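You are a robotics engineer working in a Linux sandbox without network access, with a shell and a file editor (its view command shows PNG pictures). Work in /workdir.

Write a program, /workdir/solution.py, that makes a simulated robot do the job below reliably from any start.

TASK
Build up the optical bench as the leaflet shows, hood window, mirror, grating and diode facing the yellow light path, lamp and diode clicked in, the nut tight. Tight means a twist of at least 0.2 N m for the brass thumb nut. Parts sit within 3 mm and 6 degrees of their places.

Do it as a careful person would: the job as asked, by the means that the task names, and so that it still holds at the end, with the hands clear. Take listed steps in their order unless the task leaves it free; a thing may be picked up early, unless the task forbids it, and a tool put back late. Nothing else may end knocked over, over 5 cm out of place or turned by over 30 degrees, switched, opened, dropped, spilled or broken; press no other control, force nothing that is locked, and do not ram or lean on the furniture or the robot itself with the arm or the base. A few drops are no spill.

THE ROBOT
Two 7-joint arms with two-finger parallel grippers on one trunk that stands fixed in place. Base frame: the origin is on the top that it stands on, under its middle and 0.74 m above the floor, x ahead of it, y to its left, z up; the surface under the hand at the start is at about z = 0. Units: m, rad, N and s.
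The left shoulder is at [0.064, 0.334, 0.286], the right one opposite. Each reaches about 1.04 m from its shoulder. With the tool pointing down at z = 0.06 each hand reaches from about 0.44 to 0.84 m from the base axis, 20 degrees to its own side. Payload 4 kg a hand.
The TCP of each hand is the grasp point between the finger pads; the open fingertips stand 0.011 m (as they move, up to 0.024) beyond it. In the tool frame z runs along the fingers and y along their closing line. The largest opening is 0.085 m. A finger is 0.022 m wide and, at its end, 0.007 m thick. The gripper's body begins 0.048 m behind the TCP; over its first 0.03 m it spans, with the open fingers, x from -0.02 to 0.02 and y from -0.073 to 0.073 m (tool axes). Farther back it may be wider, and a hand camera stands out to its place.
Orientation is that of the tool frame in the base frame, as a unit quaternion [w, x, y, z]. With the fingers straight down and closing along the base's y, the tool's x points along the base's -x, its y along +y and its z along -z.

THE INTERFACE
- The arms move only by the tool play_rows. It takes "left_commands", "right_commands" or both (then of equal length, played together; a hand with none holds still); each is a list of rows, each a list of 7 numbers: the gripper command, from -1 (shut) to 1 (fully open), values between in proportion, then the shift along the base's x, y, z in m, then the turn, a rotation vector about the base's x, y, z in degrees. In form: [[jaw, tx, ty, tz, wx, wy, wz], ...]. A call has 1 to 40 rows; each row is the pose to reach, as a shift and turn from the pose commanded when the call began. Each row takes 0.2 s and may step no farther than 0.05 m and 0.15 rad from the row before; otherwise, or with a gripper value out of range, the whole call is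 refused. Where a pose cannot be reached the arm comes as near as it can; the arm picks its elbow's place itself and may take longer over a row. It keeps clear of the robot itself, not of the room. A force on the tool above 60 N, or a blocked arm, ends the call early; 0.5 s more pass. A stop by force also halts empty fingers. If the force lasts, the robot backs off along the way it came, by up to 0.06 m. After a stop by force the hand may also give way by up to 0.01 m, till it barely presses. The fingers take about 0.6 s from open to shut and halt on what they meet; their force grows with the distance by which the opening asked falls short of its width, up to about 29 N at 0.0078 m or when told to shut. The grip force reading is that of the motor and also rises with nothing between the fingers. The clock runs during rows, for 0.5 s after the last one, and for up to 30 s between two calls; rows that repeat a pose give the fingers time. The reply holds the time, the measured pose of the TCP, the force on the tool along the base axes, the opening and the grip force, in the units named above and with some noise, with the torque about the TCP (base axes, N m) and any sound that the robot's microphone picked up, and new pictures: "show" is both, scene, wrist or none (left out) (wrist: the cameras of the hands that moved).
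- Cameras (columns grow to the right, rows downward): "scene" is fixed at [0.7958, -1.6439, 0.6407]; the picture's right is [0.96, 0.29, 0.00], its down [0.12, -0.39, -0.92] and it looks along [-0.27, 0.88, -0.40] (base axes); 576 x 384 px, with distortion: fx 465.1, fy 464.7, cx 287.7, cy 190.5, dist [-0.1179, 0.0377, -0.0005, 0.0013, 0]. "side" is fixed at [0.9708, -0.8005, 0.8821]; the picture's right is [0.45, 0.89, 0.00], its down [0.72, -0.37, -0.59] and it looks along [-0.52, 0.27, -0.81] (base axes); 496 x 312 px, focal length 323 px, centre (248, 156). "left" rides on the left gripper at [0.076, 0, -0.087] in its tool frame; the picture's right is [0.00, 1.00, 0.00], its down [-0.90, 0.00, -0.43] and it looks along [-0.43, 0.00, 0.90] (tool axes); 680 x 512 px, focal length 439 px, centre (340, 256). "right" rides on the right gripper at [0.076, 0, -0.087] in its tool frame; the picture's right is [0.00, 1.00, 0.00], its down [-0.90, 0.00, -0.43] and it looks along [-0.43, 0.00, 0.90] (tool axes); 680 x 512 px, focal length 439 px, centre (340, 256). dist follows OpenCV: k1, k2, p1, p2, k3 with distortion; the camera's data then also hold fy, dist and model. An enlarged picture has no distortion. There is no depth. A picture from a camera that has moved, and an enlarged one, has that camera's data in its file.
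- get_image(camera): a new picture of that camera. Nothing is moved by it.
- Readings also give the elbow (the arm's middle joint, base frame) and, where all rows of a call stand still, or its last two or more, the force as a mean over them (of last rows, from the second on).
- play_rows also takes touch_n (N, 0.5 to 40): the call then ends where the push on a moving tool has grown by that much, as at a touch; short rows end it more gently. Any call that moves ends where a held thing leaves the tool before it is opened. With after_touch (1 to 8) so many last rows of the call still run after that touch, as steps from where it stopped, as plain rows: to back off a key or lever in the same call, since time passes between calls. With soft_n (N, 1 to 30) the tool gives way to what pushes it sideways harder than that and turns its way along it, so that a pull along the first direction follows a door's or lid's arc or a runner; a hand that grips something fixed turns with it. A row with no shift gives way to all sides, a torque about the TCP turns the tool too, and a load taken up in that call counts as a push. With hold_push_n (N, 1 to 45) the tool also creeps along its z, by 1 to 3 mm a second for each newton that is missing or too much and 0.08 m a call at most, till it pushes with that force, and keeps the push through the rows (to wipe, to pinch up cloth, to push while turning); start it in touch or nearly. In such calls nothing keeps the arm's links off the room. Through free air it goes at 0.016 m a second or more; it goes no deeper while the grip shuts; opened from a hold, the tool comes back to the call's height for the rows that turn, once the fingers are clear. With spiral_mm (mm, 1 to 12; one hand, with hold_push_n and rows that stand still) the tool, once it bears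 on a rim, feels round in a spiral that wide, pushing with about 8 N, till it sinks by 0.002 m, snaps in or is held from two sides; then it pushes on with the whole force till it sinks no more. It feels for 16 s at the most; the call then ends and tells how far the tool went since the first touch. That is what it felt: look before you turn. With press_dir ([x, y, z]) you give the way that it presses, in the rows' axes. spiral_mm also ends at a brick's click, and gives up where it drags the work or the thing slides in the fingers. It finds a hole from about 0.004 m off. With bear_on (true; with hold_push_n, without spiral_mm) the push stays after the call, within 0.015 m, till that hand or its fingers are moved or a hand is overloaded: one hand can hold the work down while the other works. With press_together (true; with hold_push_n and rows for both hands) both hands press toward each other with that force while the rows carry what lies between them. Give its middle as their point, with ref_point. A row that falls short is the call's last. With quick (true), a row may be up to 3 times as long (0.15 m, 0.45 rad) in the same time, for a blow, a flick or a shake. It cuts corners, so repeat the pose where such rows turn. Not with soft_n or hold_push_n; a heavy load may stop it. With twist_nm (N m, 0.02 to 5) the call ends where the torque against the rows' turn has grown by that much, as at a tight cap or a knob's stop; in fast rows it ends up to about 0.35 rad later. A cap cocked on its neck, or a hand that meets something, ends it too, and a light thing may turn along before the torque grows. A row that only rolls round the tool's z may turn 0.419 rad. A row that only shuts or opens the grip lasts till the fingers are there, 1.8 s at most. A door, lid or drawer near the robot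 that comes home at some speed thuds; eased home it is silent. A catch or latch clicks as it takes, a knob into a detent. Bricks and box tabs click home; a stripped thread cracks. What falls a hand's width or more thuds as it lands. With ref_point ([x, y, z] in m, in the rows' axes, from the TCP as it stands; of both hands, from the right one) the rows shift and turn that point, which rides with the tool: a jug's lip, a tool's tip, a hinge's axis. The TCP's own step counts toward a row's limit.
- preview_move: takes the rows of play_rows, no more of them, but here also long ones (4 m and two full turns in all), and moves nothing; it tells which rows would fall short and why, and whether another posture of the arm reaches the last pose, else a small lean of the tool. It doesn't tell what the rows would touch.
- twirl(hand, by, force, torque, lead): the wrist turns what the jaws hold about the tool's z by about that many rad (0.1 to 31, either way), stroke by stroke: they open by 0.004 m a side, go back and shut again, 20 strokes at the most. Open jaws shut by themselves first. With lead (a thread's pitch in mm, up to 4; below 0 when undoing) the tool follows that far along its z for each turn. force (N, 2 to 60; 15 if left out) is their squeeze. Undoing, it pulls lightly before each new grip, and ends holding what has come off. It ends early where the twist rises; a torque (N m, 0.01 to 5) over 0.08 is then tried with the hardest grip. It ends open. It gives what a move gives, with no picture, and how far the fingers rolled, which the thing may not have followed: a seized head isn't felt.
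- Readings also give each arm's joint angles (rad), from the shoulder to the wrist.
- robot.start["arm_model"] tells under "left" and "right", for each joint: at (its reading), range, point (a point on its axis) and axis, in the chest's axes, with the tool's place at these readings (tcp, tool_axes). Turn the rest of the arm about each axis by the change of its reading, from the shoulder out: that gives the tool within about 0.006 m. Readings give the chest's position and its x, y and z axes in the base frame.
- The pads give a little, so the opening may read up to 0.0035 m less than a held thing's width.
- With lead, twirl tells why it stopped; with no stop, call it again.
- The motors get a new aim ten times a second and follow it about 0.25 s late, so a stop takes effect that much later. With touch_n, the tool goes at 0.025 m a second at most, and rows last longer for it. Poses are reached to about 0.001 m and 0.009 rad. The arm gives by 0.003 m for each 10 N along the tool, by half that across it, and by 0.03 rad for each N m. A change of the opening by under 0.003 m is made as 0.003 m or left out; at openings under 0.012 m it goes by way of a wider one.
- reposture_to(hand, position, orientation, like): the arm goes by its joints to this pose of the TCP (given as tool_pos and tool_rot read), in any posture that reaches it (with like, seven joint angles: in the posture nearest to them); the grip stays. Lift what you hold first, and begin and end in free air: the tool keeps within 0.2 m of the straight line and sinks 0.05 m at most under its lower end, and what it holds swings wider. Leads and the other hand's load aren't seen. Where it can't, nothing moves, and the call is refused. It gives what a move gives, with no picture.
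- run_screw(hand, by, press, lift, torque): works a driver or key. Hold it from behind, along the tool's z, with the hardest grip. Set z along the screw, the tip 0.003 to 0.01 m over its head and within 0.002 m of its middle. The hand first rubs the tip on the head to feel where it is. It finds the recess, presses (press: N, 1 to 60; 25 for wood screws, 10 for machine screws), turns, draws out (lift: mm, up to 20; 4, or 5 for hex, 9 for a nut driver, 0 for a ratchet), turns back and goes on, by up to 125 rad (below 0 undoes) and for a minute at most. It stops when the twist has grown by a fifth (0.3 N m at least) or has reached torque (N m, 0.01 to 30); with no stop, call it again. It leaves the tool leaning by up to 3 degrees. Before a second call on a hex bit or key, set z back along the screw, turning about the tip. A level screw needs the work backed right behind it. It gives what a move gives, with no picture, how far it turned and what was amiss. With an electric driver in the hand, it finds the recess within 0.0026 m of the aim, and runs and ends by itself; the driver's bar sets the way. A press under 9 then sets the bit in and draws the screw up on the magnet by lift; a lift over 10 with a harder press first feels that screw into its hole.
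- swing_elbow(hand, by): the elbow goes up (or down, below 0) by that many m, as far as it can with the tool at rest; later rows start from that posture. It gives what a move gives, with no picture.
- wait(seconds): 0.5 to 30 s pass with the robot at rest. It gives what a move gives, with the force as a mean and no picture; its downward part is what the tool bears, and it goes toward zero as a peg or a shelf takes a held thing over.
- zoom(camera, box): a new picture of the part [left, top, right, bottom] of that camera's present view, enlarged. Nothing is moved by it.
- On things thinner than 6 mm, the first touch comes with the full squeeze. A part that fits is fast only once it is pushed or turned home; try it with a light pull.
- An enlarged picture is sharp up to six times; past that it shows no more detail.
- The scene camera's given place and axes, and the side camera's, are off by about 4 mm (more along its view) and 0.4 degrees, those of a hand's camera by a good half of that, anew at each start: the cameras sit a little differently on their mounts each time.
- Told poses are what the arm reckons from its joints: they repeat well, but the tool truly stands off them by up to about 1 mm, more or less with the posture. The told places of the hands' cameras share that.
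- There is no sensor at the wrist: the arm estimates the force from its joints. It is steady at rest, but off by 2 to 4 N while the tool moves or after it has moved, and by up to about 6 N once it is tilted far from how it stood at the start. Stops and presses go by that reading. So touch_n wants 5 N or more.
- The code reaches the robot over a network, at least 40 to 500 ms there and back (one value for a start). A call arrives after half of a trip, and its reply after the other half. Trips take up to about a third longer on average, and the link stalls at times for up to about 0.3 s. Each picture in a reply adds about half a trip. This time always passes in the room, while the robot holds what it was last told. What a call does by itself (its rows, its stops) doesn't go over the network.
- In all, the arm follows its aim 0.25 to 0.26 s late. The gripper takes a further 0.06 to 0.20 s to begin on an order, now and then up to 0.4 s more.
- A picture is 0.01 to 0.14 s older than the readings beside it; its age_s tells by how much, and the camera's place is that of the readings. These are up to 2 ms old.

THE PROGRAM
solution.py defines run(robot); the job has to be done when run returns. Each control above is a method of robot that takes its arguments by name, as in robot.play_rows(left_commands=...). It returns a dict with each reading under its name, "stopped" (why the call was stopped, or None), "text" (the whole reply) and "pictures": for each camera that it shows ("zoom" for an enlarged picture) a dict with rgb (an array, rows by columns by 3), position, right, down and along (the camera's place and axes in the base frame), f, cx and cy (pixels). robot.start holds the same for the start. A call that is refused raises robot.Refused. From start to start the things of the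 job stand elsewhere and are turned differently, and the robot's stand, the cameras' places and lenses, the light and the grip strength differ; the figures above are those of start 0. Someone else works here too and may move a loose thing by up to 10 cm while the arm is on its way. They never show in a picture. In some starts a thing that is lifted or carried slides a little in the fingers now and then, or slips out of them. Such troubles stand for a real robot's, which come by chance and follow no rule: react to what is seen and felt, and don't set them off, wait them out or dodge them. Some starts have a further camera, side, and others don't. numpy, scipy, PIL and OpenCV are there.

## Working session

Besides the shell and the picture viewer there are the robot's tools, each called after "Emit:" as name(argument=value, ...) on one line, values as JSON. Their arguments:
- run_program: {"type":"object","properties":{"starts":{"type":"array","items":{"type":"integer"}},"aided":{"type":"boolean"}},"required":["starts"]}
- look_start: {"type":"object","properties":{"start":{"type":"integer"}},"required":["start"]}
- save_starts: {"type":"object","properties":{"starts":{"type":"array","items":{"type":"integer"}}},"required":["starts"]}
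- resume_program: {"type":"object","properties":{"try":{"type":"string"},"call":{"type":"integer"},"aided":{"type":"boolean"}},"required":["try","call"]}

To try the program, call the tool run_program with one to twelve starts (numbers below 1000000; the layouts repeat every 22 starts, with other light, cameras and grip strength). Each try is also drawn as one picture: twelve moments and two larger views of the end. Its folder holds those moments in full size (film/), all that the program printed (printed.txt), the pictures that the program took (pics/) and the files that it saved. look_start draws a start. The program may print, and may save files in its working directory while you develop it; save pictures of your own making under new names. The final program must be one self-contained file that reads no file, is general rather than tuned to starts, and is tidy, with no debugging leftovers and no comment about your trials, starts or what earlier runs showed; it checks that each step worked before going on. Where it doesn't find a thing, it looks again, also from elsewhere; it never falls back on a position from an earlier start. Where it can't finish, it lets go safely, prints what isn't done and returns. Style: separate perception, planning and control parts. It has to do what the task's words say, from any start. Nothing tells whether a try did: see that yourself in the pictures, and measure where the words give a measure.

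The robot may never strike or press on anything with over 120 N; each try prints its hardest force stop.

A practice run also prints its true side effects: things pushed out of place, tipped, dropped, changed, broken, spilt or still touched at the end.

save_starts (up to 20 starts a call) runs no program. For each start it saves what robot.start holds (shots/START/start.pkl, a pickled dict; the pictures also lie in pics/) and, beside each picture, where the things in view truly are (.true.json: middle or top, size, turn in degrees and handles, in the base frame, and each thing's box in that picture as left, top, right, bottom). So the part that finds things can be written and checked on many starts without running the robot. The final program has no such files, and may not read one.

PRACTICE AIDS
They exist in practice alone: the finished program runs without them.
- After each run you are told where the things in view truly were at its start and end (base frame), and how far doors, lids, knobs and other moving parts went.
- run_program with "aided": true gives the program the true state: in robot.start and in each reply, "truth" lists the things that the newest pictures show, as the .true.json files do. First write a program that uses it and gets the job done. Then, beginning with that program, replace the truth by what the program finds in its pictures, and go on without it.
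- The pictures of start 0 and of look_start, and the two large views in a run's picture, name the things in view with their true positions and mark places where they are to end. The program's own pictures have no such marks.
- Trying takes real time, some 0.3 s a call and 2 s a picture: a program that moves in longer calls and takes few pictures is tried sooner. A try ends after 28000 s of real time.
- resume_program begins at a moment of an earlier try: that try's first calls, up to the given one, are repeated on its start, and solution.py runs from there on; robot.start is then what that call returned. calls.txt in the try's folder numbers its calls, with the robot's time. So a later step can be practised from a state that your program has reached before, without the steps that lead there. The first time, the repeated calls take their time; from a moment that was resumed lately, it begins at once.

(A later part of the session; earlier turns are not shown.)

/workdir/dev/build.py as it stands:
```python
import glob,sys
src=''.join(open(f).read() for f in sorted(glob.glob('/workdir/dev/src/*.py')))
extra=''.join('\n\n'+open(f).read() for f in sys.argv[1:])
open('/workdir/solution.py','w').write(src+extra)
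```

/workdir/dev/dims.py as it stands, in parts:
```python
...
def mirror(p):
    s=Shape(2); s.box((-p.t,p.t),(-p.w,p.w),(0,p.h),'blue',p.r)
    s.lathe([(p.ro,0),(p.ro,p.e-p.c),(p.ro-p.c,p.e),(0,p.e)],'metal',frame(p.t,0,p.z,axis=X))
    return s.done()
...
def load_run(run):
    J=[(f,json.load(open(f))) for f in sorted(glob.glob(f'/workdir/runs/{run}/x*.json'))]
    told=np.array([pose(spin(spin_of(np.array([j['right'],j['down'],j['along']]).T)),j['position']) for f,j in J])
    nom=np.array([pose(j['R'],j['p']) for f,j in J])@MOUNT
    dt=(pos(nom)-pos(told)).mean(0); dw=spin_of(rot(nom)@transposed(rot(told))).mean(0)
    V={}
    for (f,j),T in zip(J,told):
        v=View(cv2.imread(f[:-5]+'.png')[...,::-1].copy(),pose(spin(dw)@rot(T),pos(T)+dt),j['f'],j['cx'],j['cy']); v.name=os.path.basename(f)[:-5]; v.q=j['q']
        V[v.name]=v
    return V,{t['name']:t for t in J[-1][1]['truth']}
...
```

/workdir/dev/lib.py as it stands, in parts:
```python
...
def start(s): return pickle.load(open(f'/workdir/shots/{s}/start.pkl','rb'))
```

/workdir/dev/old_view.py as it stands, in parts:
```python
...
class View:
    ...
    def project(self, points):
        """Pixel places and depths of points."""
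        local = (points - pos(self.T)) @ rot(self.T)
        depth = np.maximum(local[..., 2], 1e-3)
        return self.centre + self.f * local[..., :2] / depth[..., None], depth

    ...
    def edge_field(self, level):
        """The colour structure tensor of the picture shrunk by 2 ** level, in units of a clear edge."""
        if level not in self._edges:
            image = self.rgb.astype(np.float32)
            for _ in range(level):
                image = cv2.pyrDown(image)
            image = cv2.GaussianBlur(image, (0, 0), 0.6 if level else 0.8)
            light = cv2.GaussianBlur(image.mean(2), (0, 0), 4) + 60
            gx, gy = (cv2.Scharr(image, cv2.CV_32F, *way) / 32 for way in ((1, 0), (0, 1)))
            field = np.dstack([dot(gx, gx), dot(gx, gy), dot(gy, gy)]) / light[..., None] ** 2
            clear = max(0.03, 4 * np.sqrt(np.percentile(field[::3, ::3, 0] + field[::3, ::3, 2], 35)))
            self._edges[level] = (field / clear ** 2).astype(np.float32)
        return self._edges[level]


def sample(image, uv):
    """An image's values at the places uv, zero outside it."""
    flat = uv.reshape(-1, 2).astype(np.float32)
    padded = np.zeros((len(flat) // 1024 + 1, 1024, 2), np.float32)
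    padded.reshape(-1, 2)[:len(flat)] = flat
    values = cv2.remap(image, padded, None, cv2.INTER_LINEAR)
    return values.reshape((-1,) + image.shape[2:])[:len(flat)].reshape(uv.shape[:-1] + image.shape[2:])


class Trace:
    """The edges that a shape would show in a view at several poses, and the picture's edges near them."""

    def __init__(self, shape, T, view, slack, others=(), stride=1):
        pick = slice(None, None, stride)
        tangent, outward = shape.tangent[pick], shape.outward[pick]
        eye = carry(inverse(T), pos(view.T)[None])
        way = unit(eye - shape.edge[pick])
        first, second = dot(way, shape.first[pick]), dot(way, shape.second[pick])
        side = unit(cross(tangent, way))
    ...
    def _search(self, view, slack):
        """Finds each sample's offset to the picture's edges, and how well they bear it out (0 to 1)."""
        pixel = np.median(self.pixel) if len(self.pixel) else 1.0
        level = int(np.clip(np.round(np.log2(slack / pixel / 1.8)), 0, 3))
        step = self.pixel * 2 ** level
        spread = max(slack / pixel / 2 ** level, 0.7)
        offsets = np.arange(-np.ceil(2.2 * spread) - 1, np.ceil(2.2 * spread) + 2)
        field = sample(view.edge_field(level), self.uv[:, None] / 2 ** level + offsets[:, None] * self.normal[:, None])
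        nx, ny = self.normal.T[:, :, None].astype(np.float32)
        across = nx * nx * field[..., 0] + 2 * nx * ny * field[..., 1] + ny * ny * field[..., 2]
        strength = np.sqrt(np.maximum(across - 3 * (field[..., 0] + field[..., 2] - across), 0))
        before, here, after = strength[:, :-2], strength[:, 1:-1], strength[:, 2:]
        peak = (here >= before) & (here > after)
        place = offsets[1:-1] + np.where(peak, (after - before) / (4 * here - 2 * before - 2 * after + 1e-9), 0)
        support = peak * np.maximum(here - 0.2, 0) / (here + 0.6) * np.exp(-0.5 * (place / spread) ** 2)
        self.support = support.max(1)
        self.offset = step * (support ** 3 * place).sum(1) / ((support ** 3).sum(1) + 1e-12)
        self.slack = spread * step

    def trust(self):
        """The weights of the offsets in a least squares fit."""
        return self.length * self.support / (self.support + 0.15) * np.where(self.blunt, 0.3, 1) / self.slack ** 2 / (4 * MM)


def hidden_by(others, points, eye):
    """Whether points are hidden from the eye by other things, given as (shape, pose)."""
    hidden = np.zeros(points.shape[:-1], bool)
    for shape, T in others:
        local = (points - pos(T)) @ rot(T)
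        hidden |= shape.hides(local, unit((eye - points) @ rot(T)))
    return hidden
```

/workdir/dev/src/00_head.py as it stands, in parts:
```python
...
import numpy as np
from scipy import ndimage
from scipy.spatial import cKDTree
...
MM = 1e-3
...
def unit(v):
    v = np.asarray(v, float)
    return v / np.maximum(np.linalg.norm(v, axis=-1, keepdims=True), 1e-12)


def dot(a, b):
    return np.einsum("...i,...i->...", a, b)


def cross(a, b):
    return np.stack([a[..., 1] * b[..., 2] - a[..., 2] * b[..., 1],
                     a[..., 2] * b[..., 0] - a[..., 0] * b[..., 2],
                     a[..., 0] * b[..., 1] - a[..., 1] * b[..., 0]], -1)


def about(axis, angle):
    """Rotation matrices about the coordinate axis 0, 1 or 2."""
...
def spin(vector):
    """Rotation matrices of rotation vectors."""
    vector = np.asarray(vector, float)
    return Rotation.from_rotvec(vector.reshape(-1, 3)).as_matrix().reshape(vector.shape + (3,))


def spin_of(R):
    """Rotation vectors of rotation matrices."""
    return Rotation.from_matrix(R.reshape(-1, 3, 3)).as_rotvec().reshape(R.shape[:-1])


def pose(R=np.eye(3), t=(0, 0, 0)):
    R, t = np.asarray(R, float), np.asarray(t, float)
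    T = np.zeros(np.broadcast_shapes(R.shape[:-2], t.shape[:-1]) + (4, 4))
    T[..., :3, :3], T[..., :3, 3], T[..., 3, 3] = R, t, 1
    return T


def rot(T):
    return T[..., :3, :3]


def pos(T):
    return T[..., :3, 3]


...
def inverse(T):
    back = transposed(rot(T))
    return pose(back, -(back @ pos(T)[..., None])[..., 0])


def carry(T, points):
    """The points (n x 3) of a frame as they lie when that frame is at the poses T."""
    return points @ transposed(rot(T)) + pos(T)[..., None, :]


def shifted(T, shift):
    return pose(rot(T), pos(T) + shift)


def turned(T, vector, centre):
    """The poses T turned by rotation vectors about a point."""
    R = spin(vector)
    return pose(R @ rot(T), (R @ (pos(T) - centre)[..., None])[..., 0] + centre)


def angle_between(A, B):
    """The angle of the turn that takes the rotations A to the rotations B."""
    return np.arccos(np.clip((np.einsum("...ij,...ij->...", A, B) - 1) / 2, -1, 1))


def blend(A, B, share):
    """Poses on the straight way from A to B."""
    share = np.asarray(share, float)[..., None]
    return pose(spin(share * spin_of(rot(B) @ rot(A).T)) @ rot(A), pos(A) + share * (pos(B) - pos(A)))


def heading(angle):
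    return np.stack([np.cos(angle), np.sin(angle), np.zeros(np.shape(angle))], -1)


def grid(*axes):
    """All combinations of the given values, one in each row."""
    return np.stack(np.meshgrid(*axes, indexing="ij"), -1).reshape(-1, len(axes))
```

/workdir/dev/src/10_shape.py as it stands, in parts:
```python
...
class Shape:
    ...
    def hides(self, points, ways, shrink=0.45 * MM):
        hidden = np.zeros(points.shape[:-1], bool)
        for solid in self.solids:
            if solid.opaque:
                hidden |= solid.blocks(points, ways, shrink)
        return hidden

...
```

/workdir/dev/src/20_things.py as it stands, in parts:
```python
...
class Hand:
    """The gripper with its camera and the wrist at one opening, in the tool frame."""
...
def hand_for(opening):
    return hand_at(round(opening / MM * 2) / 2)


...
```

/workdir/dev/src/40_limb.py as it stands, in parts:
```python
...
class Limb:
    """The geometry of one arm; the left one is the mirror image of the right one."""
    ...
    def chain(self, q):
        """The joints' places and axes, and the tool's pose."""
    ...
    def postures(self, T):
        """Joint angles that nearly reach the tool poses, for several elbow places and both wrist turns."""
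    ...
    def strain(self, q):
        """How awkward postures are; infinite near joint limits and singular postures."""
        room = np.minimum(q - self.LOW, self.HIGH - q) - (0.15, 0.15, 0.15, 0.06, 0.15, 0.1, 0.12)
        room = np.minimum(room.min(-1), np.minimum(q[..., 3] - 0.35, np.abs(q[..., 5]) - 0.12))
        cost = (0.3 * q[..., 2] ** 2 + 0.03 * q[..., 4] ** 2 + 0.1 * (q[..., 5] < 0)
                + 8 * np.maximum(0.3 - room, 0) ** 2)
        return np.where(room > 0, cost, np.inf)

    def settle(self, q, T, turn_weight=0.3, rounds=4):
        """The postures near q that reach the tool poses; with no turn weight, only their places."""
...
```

```bash
cd /workdir; cat > dev/src/30_view.py <<'EOF'


# ======================================================================================
# Perception
# ======================================================================================

class Camera:
    """A hand camera: how it sits on the tool, and what is white to it."""

    MOUNT = pose(np.array([[0, -0.9027, -0.4303], [1, 0, 0], [0, -0.4303, 0.9027]]) / np.hypot(0.9027, 0.4303) ** np.array([0, 1, 1]),
                 (0.0757, 0, -0.087))

    def __init__(self, picture):
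        self.f, self.size = picture["f"], np.array(picture["rgb"].shape[1::-1])
        self.error, self.turn, self.shift, self._offsets = np.eye(4), np.eye(3), np.zeros(3), []
        self.neutral, self.table = np.full(3, 0.48 * np.percentile(picture["rgb"], 70)), None

    @property
    def mount(self):
        return self.MOUNT @ self.error

    def view(self, picture, tool, opening):
        """The view of a picture.  Its told pose is finer than the tool's, but stands off it by a fixed amount."""
        told = pose(spin(spin_of(np.column_stack([picture[k] for k in ("right", "down", "along")]))), picture["position"])
        nominal = tool @ self.MOUNT
        self._offsets.append(np.concatenate([pos(nominal) - pos(told), spin_of(rot(nominal) @ rot(told).T)]))
        mean = np.mean(self._offsets[:40], axis=0)
        self.shift, self.turn = mean[:3], spin(mean[3:])
        return View(self, picture, told, opening)

    def pixels(self, tool, points):
        """Where whole pictures from the tool poses would show the points, and whether they would."""
        local = carry(inverse(tool @ self.mount), points)
        uv = self.size / 2 + self.f * local[..., :2] / np.maximum(local[..., 2:], 1e-3)
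        return uv, ((uv > 8) & (uv < self.size - 8)).all(-1)


class View:
    """A picture, the pose of its camera (x right, y down, z along) and what hides things in it."""

    def __init__(self, camera, picture, told, opening):
        self.camera, self.told, self.opening = camera, told, opening
        self.rgb, self.f = np.ascontiguousarray(picture["rgb"]), picture["f"]
        self.centre = np.array([picture["cx"], picture["cy"]]) - 0.5
        self._edges, self._colours = {}, {}

    @property
    def T(self):
        return pose(self.camera.turn @ rot(self.told), pos(self.told) + self.camera.shift) @ self.camera.error

    @property
    def tool(self):
        return self.T @ inverse(self.camera.mount)

    def project(self, points):
        """Pixel places and depths of points."""
        T = self.T
        local = (points - pos(T)) @ rot(T)
        depth = np.maximum(local[..., 2], 1e-3)
        return self.centre + self.f * local[..., :2] / depth[..., None], depth

    def rays(self, uv):
        flat = (np.asarray(uv, float) - self.centre) / self.f
        return unit(np.concatenate([flat, np.ones_like(flat[..., :1])], -1)) @ rot(self.T).T

    @functools.cached_property
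    def past_hand(self):
        """The part of the picture that looks past the fingers."""
        height, width = self.rgb.shape[:2]
        ways = self.rays(grid(np.arange(1.5, height, 4), np.arange(1.5, width, 4))[:, ::-1])
        hidden = hidden_by([(hand_for(self.opening).shape, self.tool)], pos(self.T) + ways, pos(self.T))
        hidden = cv2.dilate(hidden.reshape(len(range(2, height, 4)), -1).astype(np.uint8), np.ones((3, 3)))
        return cv2.resize(hidden, (width, height), interpolation=cv2.INTER_NEAREST) == 0

    def shows(self, points, others=()):
        """Pixel places and depths of points, and whether the picture shows them."""
        uv, depth = self.project(points)
        height, width = self.rgb.shape[:2]
        shown = ((uv > 3) & (uv < (width - 4, height - 4))).all(-1)
        doubtful = shown & ~self.past_hand[np.clip(uv[..., 1], 0, height - 1).astype(int), np.clip(uv[..., 0], 0, width - 1).astype(int)]
        shown[doubtful] = ~hidden_by([(hand_for(self.opening).shape, self.tool)], points[doubtful], pos(self.T))
        shown[shown] = ~hidden_by(others, points[shown], pos(self.T))
        return uv, depth, shown

    def edge_field(self, level):
        """The colour structure tensor of the picture shrunk by 2 ** level, in units of a clear edge."""
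        if level not in self._edges:
            image = self.rgb.astype(np.float32)
            for _ in range(level):
                image = cv2.pyrDown(image)
            image = cv2.GaussianBlur(image, (0, 0), 0.6 if level else 0.8)
            light = cv2.GaussianBlur(image.mean(2), (0, 0), 4) + 60
            gx, gy = (cv2.Scharr(image, cv2.CV_32F, *way) / 32 for way in ((1, 0), (0, 1)))
            field = np.dstack([dot(gx, gx), dot(gx, gy), dot(gy, gy)]) / light[..., None] ** 2
            clear = max(0.03, 4 * np.sqrt(np.percentile(field[::3, ::3, 0] + field[::3, ::3, 2], 35)))
            self._edges[level] = (field / clear ** 2).astype(np.float32)
        return self._edges[level]


def sample(image, uv):
    """An image's values at the places uv, zero outside it."""
    flat = uv.reshape(-1, 2).astype(np.float32)
    padded = np.zeros((len(flat) // 1024 + 1, 1024, 2), np.float32)
    padded.reshape(-1, 2)[:len(flat)] = np.clip(flat, -1e4, 1e4)
    values = cv2.remap(image, padded, None, cv2.INTER_LINEAR)
    return values.reshape((-1,) + image.shape[2:])[:len(flat)].reshape(uv.shape[:-1] + image.shape[2:])


def hidden_by(others, points, eye):
    """Whether points are hidden from the eye by other things, given as (shape, pose)."""
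    hidden = np.zeros(points.shape[:-1], bool)
    for shape, T in others:
        hidden |= shape.hides((points - pos(T)) @ rot(T), unit((eye - points) @ rot(T)))
    return hidden


class Trace:
    """The edges that a shape would show in a view at several poses, and the picture's edges near them."""

    def __init__(self, shape, T, view, slack, others=(), stride=1):
        pick, camera = slice(None, None, stride), view.T
        tangent, outward = shape.tangent[pick], shape.outward[pick]
        way = unit(carry(inverse(T), pos(camera)[None]) - shape.edge[pick])
        first, second = dot(way, shape.first[pick]), dot(way, shape.second[pick])
        owner, index = np.nonzero((np.maximum(first, second) > 0.1) | shape.is_outline[pick])
        way, crease = way[owner, index], np.minimum(first, second)[owner, index] > 0
        side = unit(cross(tangent[index], way))
        side *= np.where(dot(side, outward[index]) < 0, -1, 1)[:, None]
        local = shape.edge[pick][index] + shape.radius[pick][index, None] * np.where(crease[:, None], outward[index], side)
        points = np.einsum("nij,nj->ni", rot(T)[owner], local) + pos(T)[owner]
        uv, depth, shown = view.shows(points, others)
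        shown[shown] = ~shape.hides(local[shown], way[shown])
        owner, index, points, way, crease, uv, depth = (a[shown] for a in (owner, index, points, way, crease, uv, depth))
        plane = cross(points - pos(camera), np.einsum("nij,nj->ni", rot(T)[owner], tangent[index])) @ rot(camera)
        plane /= np.hypot(plane[:, 0], plane[:, 1])[:, None] + 1e-12
        self.owner, self.index, self.points, self.uv = owner, index * stride, points, uv
        self.normal, self.push, self.pixel = plane[:, :2], plane @ rot(camera).T, depth / view.f
        self.length = stride * (shape.length * shape.weight)[self.index] * np.sqrt(
            np.maximum(1 - dot(way, tangent[index]) ** 2, 0))
        self.blunt = crease & (shape.radius[self.index] > 0.3 * MM)
        self._search(view, slack)

    def _search(self, view, slack):
        """Finds each sample's offset to the picture's edges, and how well they bear it out (0 to 1)."""
        pixel = np.median(self.pixel) if len(self.pixel) else 1.0
        level = int(np.clip(np.round(np.log2(slack / pixel / 1.8)), 0, 3))
        step = self.pixel * 2 ** level
        spread = np.clip(slack / pixel / 2 ** level, 0.7, 5)
        offsets = np.arange(-np.ceil(2.2 * spread) - 1, np.ceil(2.2 * spread) + 2, dtype=np.float32)
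        normal = self.normal.astype(np.float32)
        field = sample(view.edge_field(level), (self.uv / 2 ** level).astype(np.float32)[:, None] + offsets[:, None] * normal[:, None])
        nx, ny = normal.T[:, :, None]
        across = nx * nx * field[..., 0] + 2 * nx * ny * field[..., 1] + ny * ny * field[..., 2]
        strength = np.sqrt(np.maximum(across - 3 * (field[..., 0] + field[..., 2] - across), 0))
        before, here, after = strength[:, :-2], strength[:, 1:-1], strength[:, 2:]
        peak = (here >= before) & (here > after)
        place = offsets[1:-1] + peak * (after - before) / np.maximum(4 * here - 2 * before - 2 * after, 1e-6)
        support = peak * np.maximum(here - 0.2, 0) / (here + 0.6) * np.exp(-0.5 * (place / np.float32(spread)) ** 2)
        self.support, vote = support.max(1), support * support * support
        self.offset = step * (vote * place).sum(1) / (vote.sum(1) + 1e-12)
        self.slack = spread * step

    def trust(self):
        """The weights of the offsets in a least squares fit."""
        return self.length * self.support / (self.support + 0.15) * np.where(self.blunt, 0.3, 1) / self.slack ** 2 / (4 * MM)

    def total(self, values, count):
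        """The sums of values over the samples of each of the poses."""
        return sparse.csr_matrix((np.ones(len(self.owner)), (self.owner, np.arange(len(self.owner)))),
                                 (count, len(self.owner))) @ values


def fit(shape, T, views, slacks, others=(), stride=1, freedom=np.eye(6)):
    """Moves poses till the shape's edges lie on those of the views, one step for each slack.

    The columns of freedom are the allowed motions: shifts and turns about the shape's middle.
    """
    for slack in slacks:
        centre = carry(T, shape.middle[None])[:, 0]
        H = np.tile(np.diag([1, 1, 1] + [shape.reach ** 2] * 3) * 0.3 / slack ** 2, (len(T), 1, 1))
        pull = np.zeros((len(T), 6))
        for view in views:
            trace = Trace(shape, T, view, slack, others, stride)
            J = np.hstack([trace.push, cross(trace.points - centre[trace.owner], trace.push)])
            weighted = trace.trust()[:, None] * J
            H += trace.total((weighted[:, :, None] * J[:, None]).reshape(-1, 36), len(T)).reshape(-1, 6, 6)
            pull += trace.total(weighted * trace.offset[:, None], len(T))
        step = np.linalg.solve(freedom.T @ H @ freedom, (pull @ freedom)[..., None])[..., 0] @ freedom.T
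        T = shifted(turned(T, step[:, 3:], centre), step[:, :3])
    return T


def edge_support(shape, T, views, slack, others=(), stride=1):
    """For each pose: the length of edge that the views bear out, and the length that they should show."""
    found, due = np.zeros(len(T)), np.zeros(len(T))
    for view in views:
        trace = Trace(shape, T, view, slack, others, stride)
        found += trace.total(trace.length * trace.support, len(T))
        due += trace.total(trace.length, len(T))
    return found, due
EOF
sed -i 's/from scipy import ndimage/from scipy import ndimage, sparse/' dev/src/00_head.py
cat > dev/src/50_arm.py <<'EOF'


# ======================================================================================
# Control
# ======================================================================================

class Trouble(Exception):
    """A step did not work out; the job looks again and retries."""


class Arm:
    """One arm with its gripper and camera."""

    def __init__(self, robot, side):
        self.robot, self.side, self.limb = robot, side, Limb(side)
        self.camera = Camera(robot.start["pictures"][side])
        self.note(robot.start)
        self.asked = self.opening

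    def note(self, reply):
        w, *xyz = reply[self.side + "_tool_rot"]
        self.T = pose(Rotation.from_quat([*xyz, w]).as_matrix(), reply[self.side + "_tool_pos"])
        self.q = np.array(reply[self.side + "_joint angles"])
        self.force = np.array(reply[self.side + "_contact_force"])
        self.opening = reply[self.side + "_grip_width"]
        self.reply = reply
        return reply

    def play(self, poses, **options):
        """Goes through the tool poses, one for each row."""
        poses = np.asarray(poses)
        rows = np.column_stack([np.full(len(poses), np.clip(2 * self.asked / Hand.WIDEST - 1, -1, 1)), pos(poses) - pos(self.T),
                                np.degrees(spin_of(rot(poses) @ rot(self.T).T))])
        return self.note(self.robot.play_rows(**{self.side + "_commands": rows.tolist()}, **options))

    def move(self, T, step=0.02, **options):
        """Goes straight to a tool pose; tells whether it got there without a stop."""
        rows = max(np.linalg.norm(pos(T) - pos(self.T)) / step, angle_between(rot(T), rot(self.T)) / 0.08)
        rows = int(np.clip(np.ceil(rows), 1, 39))
        return not self.play(blend(self.T, T, np.append(np.arange(1, rows + 1) / rows, 1)), **options)["stopped"]

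    def grip(self, opening):
        self.asked = opening
        self.play([self.T] * 3)

    def follow(self, postures):
        """Goes by the joints from posture to posture."""
        for q in postures:
            T = self.limb.tool(q)
            *xyz, w = Rotation.from_matrix(rot(T)).as_quat().tolist()
            try:
                reply = self.robot.reposture_to(hand=self.side, position=pos(T).tolist(), orientation=[w, *xyz], like=q.tolist())
            except self.robot.Refused as refusal:
                raise Trouble(f"the arm refused a move ({refusal})") from None
            if self.note(reply)["stopped"]:
                raise Trouble(f"a move was stopped ({reply['stopped']})")

    def look(self, target=None, radius=0.0):
        """A picture from the hand, enlarged to a ball round the target if one is given."""
        camera = self.camera
        if target is None:
            picture = self.robot.get_image(camera=self.side)["pictures"][self.side]
        else:
            reach = radius * camera.f / np.linalg.norm(target - pos(self.T @ camera.mount))
            half = camera.size / camera.size[1] * np.clip(reach, camera.size[1] / 12, camera.size[1] / 2)
            middle = np.clip(camera.pixels(self.T, target[None])[0][0], half, camera.size - half)
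            box = np.concatenate([middle - half, middle + half]).round().astype(int)
            picture = self.robot.zoom(camera=self.side, box=box.tolist())["pictures"]["zoom"]
        return camera.view(picture, self.T, self.opening)
EOF
cat > dev/x5.py <<'EOF'
import pickle,time
def run(robot):
    t0=time.time()
    b=[t for t in robot.start['truth'] if t['name']=='optical bench'][0]; c=np.array([*b['centre'][:2],0])
    side='left' if c[1]>0 else 'right'
    arm=Arm(robot,side); idle=Arm(robot,'left' if side=='right' else 'right'); L=arm.limb
    views=[arm.camera.view(robot.start['pictures'][side],arm.T,arm.opening)]
    way=(pos(idle.T)-idle.limb.shoulder)*idle.limb.mirror
    idle.move(shifted(idle.T,(0,0,max(0,.36-idle.T[2,3]))),.04)
    idle.follow([np.array([np.arctan2(way[1],way[0]),-0.1,0,1.05,0,1.75,idle.q[6]])])
    arm.move(shifted(arm.T,(0,0,max(0,.36-arm.T[2,3]))),.04)
    print('parked',time.time()-t0,arm.reply['clock'])
    rng=np.random.default_rng(0); n=3000
    a=rng.uniform(-np.pi,np.pi,(3,n)); lean=rng.uniform(0,.7,n)
    R=spin(heading(a[0])*lean[:,None])@about(2,a[1])@np.diag([-1.,1,-1])
    T=pose(R,c+heading(a[2])*.42*np.sqrt(rng.uniform(0,1,(n,1)))+(0,0,.335))
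    Q=L.postures(T); st=L.strain(Q)
    far=np.linalg.norm(L.chain(Q)[0][...,5,:2]-idle.limb.shoulder[:2],axis=-1)>.45
    st[~far]=np.inf
    ok=st.min(1)<.6; T,Q,st=T[ok],Q[ok],st[ok]
    cells=grid(np.arange(-.52,.53,.04),np.arange(-.52,.53,.04),[.02]); cells=cells[np.hypot(*cells[:,:2].T)<.52]; w=1+4*(np.hypot(*cells[:,:2].T)<.11); 
    nrm=unit(np.array([1,1*L.mirror[1],0])) if c[0]>.3 else X
    w=w*(cells@nrm>-.2)*(cells@nrm<.3); cells=cells+c
    uv,ins=arm.camera.pixels(T,cells); ins&=views[0].past_hand[np.clip(uv[...,1],0,511).astype(int),np.clip(uv[...,0],0,679).astype(int)]
    d=pos(T@arm.camera.mount)[:,None]-cells; dist=np.linalg.norm(d,axis=-1); d/=dist[...,None]
    val=ins*w*np.minimum(1,(.55/dist)**3)
    nov=np.ones(val.shape); cnt=np.ones(len(cells))
    for k in range(12):
        trav=np.abs(Q-arm.q).max(-1); cost=st+.1*trav; j=cost.argmin(1)
        gain=(val*nov*cnt).sum(1); i=np.argmax(gain*(1-.5*cost.min(1)))
        q=L.settle(Q[i,j[i]],T[i]); t=time.time(); ck=arm.reply['clock']
        s=np.linspace(0,1,int(np.abs(q-arm.q)[:6].max()/.8)+2)[1:,None]
        path=L.settle(arm.q+s*(q-arm.q),pose(t=pos(arm.T)+s*(pos(T[i])-pos(arm.T))+np.sin(np.pi*s)*.04*Z),0); path[-1]=q
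        arm.follow(path); t1=time.time()
        views.append(arm.look())
        print(k,round(gain[i]),len(path),'%.1f s sim %.1f s real, pic %.1f'%(arm.reply['clock']-ck,t1-t,time.time()-t1),np.abs(arm.q-q).max().round(3))
        seen=val[i]>0; cnt[seen]*=1-.45*np.minimum(val[i,seen],1)
        nov[:,seen]=np.minimum(nov[:,seen],np.minimum(1,((d[:,seen]-d[i,seen])**2).sum(-1)/.3))
    pickle.dump(dict(side=side,f=arm.camera.f,shift=arm.camera.shift,turn=arm.camera.turn,views=[dict(rgb=v.rgb,f=v.f,cx=v.centre[0]+.5,cy=v.centre[1]+.5,told=v.told,opening=v.opening) for v in views]),open('survey.pkl','wb'))
    print(time.time()-t0)
EOF
python3 dev/build.py dev/x5.py; python3 -c "import solution"
```

```text
(no output)
```

Emit:
run_program(starts=[0], aided=true)

```text
start 0: the program ran to its end; ended at 72 s after 39 calls; force stops 0; side effects: none; picture: runs/008_start0/film.png
truly, at the start (base frame, m): optical bench middle [0.436, -0.565, 0.031], turned -131.0 degrees; red lens holder middle [0.202, -0.372, 0.02], turned 30.0 degrees; brass slit plate middle [0.358, -0.349, 0.028], turned 37.0 degrees; blue mirror holder middle [0.639, -0.631, 0.028], turned -122.0 degrees; green grating holder middle [0.655, -0.697, 0.028], turned -136.0 degrees; flow cell middle [0.741, -0.692, 0.025], turned 47.0 degrees; lamp hood middle [0.289, -0.245, 0.041], turned 131.0 degrees; diode board middle [0.601, -0.595, 0.01], turned 131.0 degrees; deuterium lamp middle [0.369, -0.425, 0.012], turned -26.0 degrees; brass thumb nut middle [0.599, -0.729, 0.009], turned 22.0 degrees; scrap tray middle [0.395, -0.143, 0.011], turned -45.0 degrees; pump leaflet middle [0.422, 0.21, 0.133], turned -45.0 degrees; lamp caddy middle [0.306, -0.332, 0.009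], turned -53.0 degrees; steel head block middle [0.16, 0.134, 0.023], turned -45.0 degrees; wash housing middle [0.197, 0.171, 0.015], turned -45.0 degrees; clamp bar middle [0.126, 0.1, 0.013], turned -45.0 degrees
truly, at the end (base frame, m): optical bench middle [0.436, -0.565, 0.031], turned -131.0 degrees; red lens holder middle [0.202, -0.372, 0.02], turned 30.0 degrees; brass slit plate middle [0.358, -0.349, 0.028], turned 37.0 degrees; blue mirror holder middle [0.639, -0.631, 0.028], turned -122.0 degrees; green grating holder middle [0.655, -0.697, 0.028], turned -136.0 degrees; flow cell middle [0.741, -0.692, 0.025], turned 47.0 degrees; lamp hood middle [0.289, -0.245, 0.041], turned 131.0 degrees; diode board middle [0.601, -0.595, 0.01], turned 131.0 degrees; deuterium lamp middle [0.369, -0.425, 0.012], turned -26.0 degrees; brass thumb nut middle [0.599, -0.729, 0.009], turned 22.0 degrees; lamp caddy middle [0.306, -0.332, 0.009], turned -53.0 degrees
parked 9.871670722961426 4.8
0 251 1 2.8 s sim 5.4 s real, pic 2.7 0.012
1 155 2 6.0 s sim 12.3 s real, pic 2.8 0.033
2 105 2 4.4 s sim 9.6 s real, pic 1.8 0.017
3 86 1 2.7 s sim 5.6 s real, pic 2.4 0.009
4 62 2 5.4 s sim 11.5 s real, pic 3.9 0.232
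5 47 2 5.0 s sim 10.4 s real, pic 1.6 0.006
6 30 2 6.0 s sim 13.6 s real, pic 2.6 0.004
7 18 2 5.7 s sim 12.7 s real, pic 2.6 0.027
8 15 2 7.1 s sim 15.5 s real, pic 2.2 0.08
9 11 3 8.7 s sim 18.1 s real, pic 1.6 0.013
10 9 3 7.7 s sim 18.3 s real, pic 2.4 0.009
11 7 2 5.4 s sim 11.1 s real, pic 2.3 0.008
183.1045844554901
```

```bash
cd /workdir; sed -i 's/for k in range(12):/for k in range(9):/; s/^        print(k,round.*$//; s/print(time.time()-t0)/print(time.time()-t0,time.strftime("%X"))/' dev/x5.py; python3 dev/build.py dev/x5.py
```

```text
(no output)
```

Emit:
run_program(starts=[1,2,3,4,5,6], aided=true)

```text
start 1: the program ran to its end; ended at 61 s after 28 calls; force stops 0; side effects: none; picture: runs/009_start1/film.png
truly, at the start (base frame, m): optical bench middle [0.454, -0.655, 0.031], turned -49.0 degrees; red lens holder middle [0.273, -0.363, 0.02], turned 96.0 degrees; brass slit plate middle [0.421, -0.428, 0.028], turned 45.0 degrees; blue mirror holder middle [0.591, -0.715, 0.008], turned 150.0 degrees; green grating holder middle [0.7, -0.636, 0.02], turned -165.0 degrees; flow cell middle [0.756, -0.869, 0.017], turned 136.0 degrees; lamp hood middle [0.317, -0.254, 0.021], turned -152.0 degrees; diode board middle [0.68, -0.713, 0.016], turned -121.0 degrees; deuterium lamp middle [0.424, -0.359, 0.012], turned -162.0 degrees; brass thumb nut middle [0.69, -0.796, 0.016], turned -136.0 degrees; lamp caddy middle [0.366, -0.419, 0.009], turned -45.0 degrees; pump leaflet middle [0.493, 0.139, 0.133], turned -45.0 degrees; steel head block middle [0.231, 0.064, 0.023], turned -45.0 degrees; wash housing middle [0.267, 0.1, 0.015], turned -45.0 degrees; clamp bar middle [0.197, 0.03, 0.013], turned -45.0 degrees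; scrap tray middle [0.465, -0.214, 0.011], turned -45.0 degrees
truly, at the end (base frame, m): optical bench middle [0.454, -0.655, 0.031], turned -49.0 degrees; red lens holder middle [0.273, -0.363, 0.02], turned 96.0 degrees; brass slit plate middle [0.421, -0.428, 0.028], turned 45.0 degrees; blue mirror holder middle [0.591, -0.715, 0.008], turned 150.0 degrees; green grating holder middle [0.7, -0.636, 0.02], turned -165.0 degrees; flow cell middle [0.756, -0.869, 0.017], turned 136.0 degrees; lamp hood middle [0.317, -0.254, 0.021], turned -152.0 degrees; diode board middle [0.68, -0.713, 0.016], turned -121.0 degrees; deuterium lamp middle [0.424, -0.359, 0.012], turned -162.0 degrees; brass thumb nut middle [0.69, -0.796, 0.016], turned -136.0 degrees; optics leaflet middle [0.743, -0.395, 0.133], turned -55.0 degrees; manifold lid middle [0.918, -0.652, 0.028], turned -135.0 degrees; mirror caddy middle [0.713, -0.741, 0.009], turned -31.0 degrees
parked 9.922012329101562 5.5
130.45467329025269 10:11:49

start 2: the program ran to its end; ended at 51 s after 27 calls; force stops 0; side effects: none; picture: runs/009_start2/film.png
truly, at the start (base frame, m): optical bench middle [0.492, -0.586, 0.031], turned 62.0 degrees; red lens holder middle [0.327, -0.469, 0.028], turned -92.0 degrees; brass slit plate middle [0.406, -0.423, 0.028], turned 51.0 degrees; blue mirror holder middle [0.74, -0.675, 0.02], turned -107.0 degrees; green grating holder middle [0.651, -0.681, 0.024], turned 47.0 degrees; flow cell middle [0.821, -0.798, 0.022], turned -158.0 degrees; lamp hood middle [0.198, -0.316, 0.021], turned -36.0 degrees; diode board middle [0.615, -0.774, 0.011], turned -151.0 degrees; deuterium lamp middle [0.417, -0.369, 0.013], turned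 -147.0 degrees; brass thumb nut middle [0.757, -0.851, 0.011], turned -10.0 degrees; pump leaflet middle [0.493, 0.139, 0.133], turned -45.0 degrees; scrap tray middle [0.465, -0.214, 0.011], turned -45.0 degrees; lamp caddy middle [0.351, -0.42, 0.009], turned -39.0 degrees; optics leaflet middle [0.734, -0.405, 0.133], turned -37.0 degrees; mirror caddy middle [0.713, -0.765, 0.009], turned -45.0 degrees; wash housing middle [0.267, 0.1, 0.015], turned -45.0 degrees
truly, at the end (base frame, m): optical bench middle [0.492, -0.586, 0.031], turned 62.0 degrees; red lens holder middle [0.327, -0.469, 0.028], turned -92.0 degrees; brass slit plate middle [0.406, -0.423, 0.028], turned 51.0 degrees; blue mirror holder middle [0.74, -0.675, 0.02], turned -107.0 degrees; green grating holder middle [0.651, -0.681, 0.024], turned 47.0 degrees; flow cell middle [0.821, -0.798, 0.022], turned -158.0 degrees; lamp hood middle [0.198, -0.316, 0.021], turned -36.0 degrees; diode board middle [0.615, -0.774, 0.011], turned -151.0 degrees; deuterium lamp middle [0.417, -0.369, 0.013], turned -147.0 degrees; brass thumb nut middle [0.757, -0.851, 0.011], turned -10.0 degrees; mirror caddy middle [0.713, -0.765, 0.009], turned -45.0 degrees; optics leaflet middle [0.734, -0.405, 0.133], turned -37.0 degrees; lamp caddy middle [0.351, -0.42, 0.009], turned -39.0 degrees
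parked 13.998387813568115 6.6
118.06516861915588 10:11:36

start 3: the program ran to its end; ended at 53 s after 30 calls; force stops 0; side effects: none; picture: runs/009_start3/film.png
truly, at the start (base frame, m): optical bench middle [0.455, -0.546, 0.031], turned -40.0 degrees; red lens holder middle [0.385, -0.337, 0.02], turned 27.0 degrees; brass slit plate middle [0.321, -0.373, 0.028], turned 31.0 degrees; blue mirror holder middle [0.636, -0.571, 0.02], turned 133.0 degrees; green grating holder middle [0.639, -0.713, 0.028], turned -133.0 degrees; flow cell middle [0.689, -0.678, 0.025], turned -47.0 degrees; lamp hood middle [0.292, -0.27, 0.041], turned -51.0 degrees; diode board middle [0.537, -0.724, 0.006], turned -172.0 degrees; deuterium lamp middle [0.339, -0.309, 0.016], turned 38.0 degrees; brass thumb nut middle [0.786, -0.688, 0.008], turned -153.0 degrees; lamp caddy middle [0.27, -0.351, 0.009], turned -59.0 degrees; scrap tray middle [0.395, -0.143, 0.011], turned -45.0 degrees; pump leaflet middle [0.422, 0.21, 0.133], turned -45.0 degrees; optics leaflet middle [0.652, -0.35, 0.133], turned -49.0 degrees
truly, at the end (base frame, m): optical bench middle [0.455, -0.546, 0.031], turned -40.0 degrees; red lens holder middle [0.385, -0.337, 0.02], turned 27.0 degrees; brass slit plate middle [0.321, -0.373, 0.028], turned 31.0 degrees; blue mirror holder middle [0.636, -0.571, 0.02], turned 133.0 degrees; green grating holder middle [0.639, -0.713, 0.028], turned -133.0 degrees; flow cell middle [0.689, -0.678, 0.025], turned -47.0 degrees; lamp hood middle [0.292, -0.27, 0.041], turned -51.0 degrees; diode board middle [0.537, -0.724, 0.006], turned -172.0 degrees; deuterium lamp middle [0.339, -0.309, 0.016], turned 38.0 degrees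; brass thumb nut middle [0.786, -0.688, 0.008], turned -153.0 degrees; mirror caddy middle [0.658, -0.696, 0.009], turned -47.0 degrees
parked 9.579320907592773 5.3
113.15695571899414 10:12:21

start 4: the program ran to its end; ended at 49 s after 27 calls; force stops 0; side effects: none; picture: runs/009_start4/film.png
truly, at the start (base frame, m): optical bench middle [0.437, -0.55, 0.031], turned 43.0 degrees; red lens holder middle [0.323, -0.413, 0.028], turned 61.0 degrees; brass slit plate middle [0.338, -0.385, 0.028], turned 55.0 degrees; blue mirror holder middle [0.74, -0.738, 0.02], turned 99.0 degrees; green grating holder middle [0.523, -0.684, 0.028], turned 133.0 degrees; flow cell middle [0.626, -0.7, 0.025], turned -36.0 degrees; lamp hood middle [0.342, -0.223, 0.033], turned 59.0 degrees; diode board middle [0.667, -0.737, 0.014], turned -93.0 degrees; deuterium lamp middle [0.205, -0.364, 0.021], turned -18.0 degrees; brass thumb nut middle [0.631, -0.565, 0.008], turned -149.0 degrees; mirror caddy middle [0.599, -0.723, 0.009], turned -36.0 degrees; scrap tray middle [0.399, -0.139, 0.011], turned -43.0 degrees; pump leaflet middle [0.422, 0.21, 0.133], turned -45.0 degrees; lamp caddy middle [0.283, -0.385, 0.009], turned -35.0 degrees; optics leaflet middle [0.655, -0.326, 0.133], turned -46.0 degrees; steel head block middle [0.16, 0.134, 0.023], turned -45.0 degrees
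truly, at the end (base frame, m): optical bench middle [0.437, -0.55, 0.031], turned 43.0 degrees; red lens holder middle [0.323, -0.413, 0.028], turned 61.0 degrees; brass slit plate middle [0.338, -0.385, 0.028], turned 55.0 degrees; blue mirror holder middle [0.74, -0.738, 0.02], turned 99.0 degrees; green grating holder middle [0.523, -0.684, 0.028], turned 133.0 degrees; flow cell middle [0.626, -0.7, 0.025], turned -36.0 degrees; lamp hood middle [0.342, -0.223, 0.033], turned 59.0 degrees; diode board middle [0.667, -0.737, 0.014], turned -93.0 degrees; deuterium lamp middle [0.205, -0.364, 0.021], turned -18.0 degrees; brass thumb nut middle [0.631, -0.565, 0.008], turned -149.0 degrees; optics leaflet middle [0.655, -0.326, 0.133], turned -46.0 degrees; mirror caddy middle [0.599, -0.723, 0.009], turned -36.0 degrees; lamp caddy middle [0.283, -0.385, 0.009], turned -35.0 degrees; manifold lid middle [0.847, -0.581, 0.028], turned -135.0 degrees
parked 8.86507272720337 4.8
113.07421374320984 10:11:30

start 5: the program crashed; ended at 35 s after 21 calls; force stops 0; side effects: none; picture: runs/009_start5/film.png
truly, at the start (base frame, m): optical bench middle [0.42, -0.566, 0.031], turned -35.0 degrees; red lens holder middle [0.378, -0.298, 0.007], turned -33.0 degrees; brass slit plate middle [0.333, -0.334, 0.028], turned 53.0 degrees; blue mirror holder middle [0.609, -0.583, 0.024], turned -105.0 degrees; green grating holder middle [0.562, -0.755, 0.01], turned 30.0 degrees; flow cell middle [0.751, -0.683, 0.022], turned 18.0 degrees; lamp hood middle [0.168, -0.489, 0.033], turned -31.0 degrees; diode board middle [0.682, -0.611, 0.009], turned 84.0 degrees; deuterium lamp middle [0.188, -0.311, 0.021], turned 48.0 degrees; brass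 thumb nut middle [0.643, -0.81, 0.008], turned -105.0 degrees; scrap tray middle [0.395, -0.143, 0.011], turned -45.0 degrees; pump leaflet middle [0.422, 0.21, 0.133], turned -45.0 degrees; steel head block middle [0.16, 0.134, 0.023], turned -45.0 degrees; wash housing middle [0.197, 0.171, 0.015], turned -45.0 degrees; optics leaflet middle [0.658, -0.326, 0.133], turned -54.0 degrees; clamp bar middle [0.126, 0.1, 0.013], turned -45.0 degrees
truly, at the end (base frame, m): optical bench middle [0.42, -0.566, 0.031], turned -35.0 degrees; red lens holder middle [0.378, -0.298, 0.007], turned -33.0 degrees; brass slit plate middle [0.333, -0.334, 0.028], turned 53.0 degrees; blue mirror holder middle [0.609, -0.583, 0.024], turned -105.0 degrees; green grating holder middle [0.562, -0.755, 0.01], turned 30.0 degrees; flow cell middle [0.751, -0.683, 0.022], turned 18.0 degrees; lamp hood middle [0.168, -0.489, 0.033], turned -31.0 degrees; diode board middle [0.682, -0.611, 0.009], turned 84.0 degrees; deuterium lamp middle [0.188, -0.311, 0.021], turned 48.0 degrees; brass thumb nut middle [0.643, -0.81, 0.008], turned -105.0 degrees; optics leaflet middle [0.658, -0.326, 0.133], turned -54.0 degrees; lamp caddy middle [0.278, -0.332, 0.009], turned -37.0 degrees
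parked 7.687709093093872 4.9
Traceback (most recent call last):
  File "solution.py", line 865, in run
    arm.follow(path); t1=time.time()
    ~~~~~~~~~~^^^^^^
  File "solution.py", line 814, in follow
    raise Trouble(f"the arm refused a move ({refusal})") from None
<run_path>.Trouble: the arm refused a move (it found no way there; nothing moved)

start 6: the program ran to its end; ended at 61 s after 29 calls; force stops 0; side effects: none; picture: runs/009_start6/film.png
truly, at the start (base frame, m): optical bench middle [0.476, -0.534, 0.031], turned 29.0 degrees; red lens holder middle [0.259, -0.431, 0.02], turned -162.0 degrees; brass slit plate middle [0.35, -0.357, 0.028], turned 45.0 degrees; blue mirror holder middle [0.667, -0.61, 0.028], turned -25.0 degrees; green grating holder middle [0.61, -0.562, 0.01], turned 118.0 degrees; flow cell middle [0.672, -0.66, 0.025], turned -53.0 degrees; lamp hood middle [0.425, -0.361, 0.033], turned -149.0 degrees; diode board middle [0.727, -0.672, 0.012], turned 21.0 degrees; deuterium lamp middle [0.34, -0.274, 0.017], turned 39.0 degrees; brass thumb nut middle [0.551, -0.679, 0.011], turned -116.0 degrees; pump leaflet middle [0.422, 0.21, 0.133], turned -45.0 degrees; scrap tray middle [0.395, -0.143, 0.011], turned -45.0 degrees; optics leaflet middle [0.648, -0.352, 0.133], turned -46.0 degrees; lamp caddy middle [0.296, -0.348, 0.009], turned -45.0 degrees
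truly, at the end (base frame, m): optical bench middle [0.476, -0.534, 0.031], turned 29.0 degrees; red lens holder middle [0.259, -0.431, 0.02], turned -162.0 degrees; brass slit plate middle [0.35, -0.357, 0.028], turned 45.0 degrees; blue mirror holder middle [0.667, -0.61, 0.028], turned -25.0 degrees; green grating holder middle [0.61, -0.562, 0.01], turned 118.0 degrees; flow cell middle [0.672, -0.66, 0.025], turned -53.0 degrees; lamp hood middle [0.425, -0.361, 0.033], turned -149.0 degrees; diode board middle [0.727, -0.672, 0.012], turned 21.0 degrees; deuterium lamp middle [0.34, -0.274, 0.017], turned 39.0 degrees; brass thumb nut middle [0.551, -0.679, 0.011], turned -116.0 degrees; optics leaflet middle [0.648, -0.352, 0.133], turned -46.0 degrees; manifold lid middle [0.847, -0.581, 0.028], turned -135.0 degrees
parked 10.525324821472168 5.8
132.56011939048767 10:11:49
```

```bash
nproc; uptime; free -m
```

```text
2
 10:12:38 up  1:04,  0 users,  load average: 0.01, 0.02, 0.02
               total        used        free      shared  buff/cache   available
Mem:            3984         331        3539          13         334        3653
Swap:              0           0           0
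```

```bash
cd /workdir; python3 - <<'EOF'
s=open('dev/x5.py').read()
a=s.index("        s=np.linspace(0,1,int("); b=s.index("        views.append(arm.look())")
s=s[:a]+'''        s=np.linspace(0,1,81)[1:,None]
        path=L.settle(arm.q+s*(q-arm.q),pose(t=pos(arm.T)+s*(pos(T[i])-pos(arm.T))+np.sin(np.pi*s)*.04*Z),0); path[-1]=q
        P=np.concatenate([arm.T[None],L.tool(path)]); st_=np.maximum(np.linalg.norm(np.diff(pos(P),axis=0),axis=1)/.045,angle_between(rot(P[1:]),rot(P[:-1]))/.135)
        cum=np.r_[0,np.cumsum(st_)]; n_=int(np.ceil(cum[-1]*1.1)); idx=np.searchsorted(cum,np.linspace(0,cum[-1],n_+1)[1:]-1e-9); rows=P[idx]
        q0=arm.q.copy()
        R_=np.column_stack([np.ones(len(rows)),pos(rows)-pos(arm.T),np.degrees(spin_of(rot(rows)@rot(arm.T).T))])
        txt=''
        if len(rows)<=40:
            txt=robot.preview_move(**{side+'_commands':R_.tolist()})
            if k==0: print(txt.keys())
            txt=txt['text']
            try: r=arm.play(rows)
            except robot.Refused as e: print('REF',e); r={'stopped':'ref'}
            print(k,len(rows),'%.1fs'%(arm.reply['clock']-ck),'dq %.2f'%np.abs(q-q0).max(),'min q6 %.2f'%np.abs(path[:,5]).min(),'dev',(arm.q-q).round(1)[[0,2,4,6]],'miss %.1f'%(1000*np.linalg.norm(pos(arm.T)-pos(T[i]))),r['stopped'] or '',txt[:150].replace('\\n','|') if k<1 or 'short' in txt else '')
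        if np.abs(arm.q-q).max()>.4:
            try: arm.follow([q])
            except Trouble as e: print(e,arm.q.round(2),q.round(2),idle.q.round(2))
'''+s[b:]
s=s.replace("    print('parked',time.time()-t0,arm.reply['clock'])\n","")
open('dev/x5.py','w').write(s)
EOF
python3 dev/build.py dev/x5.py
```

```text
(no output)
```

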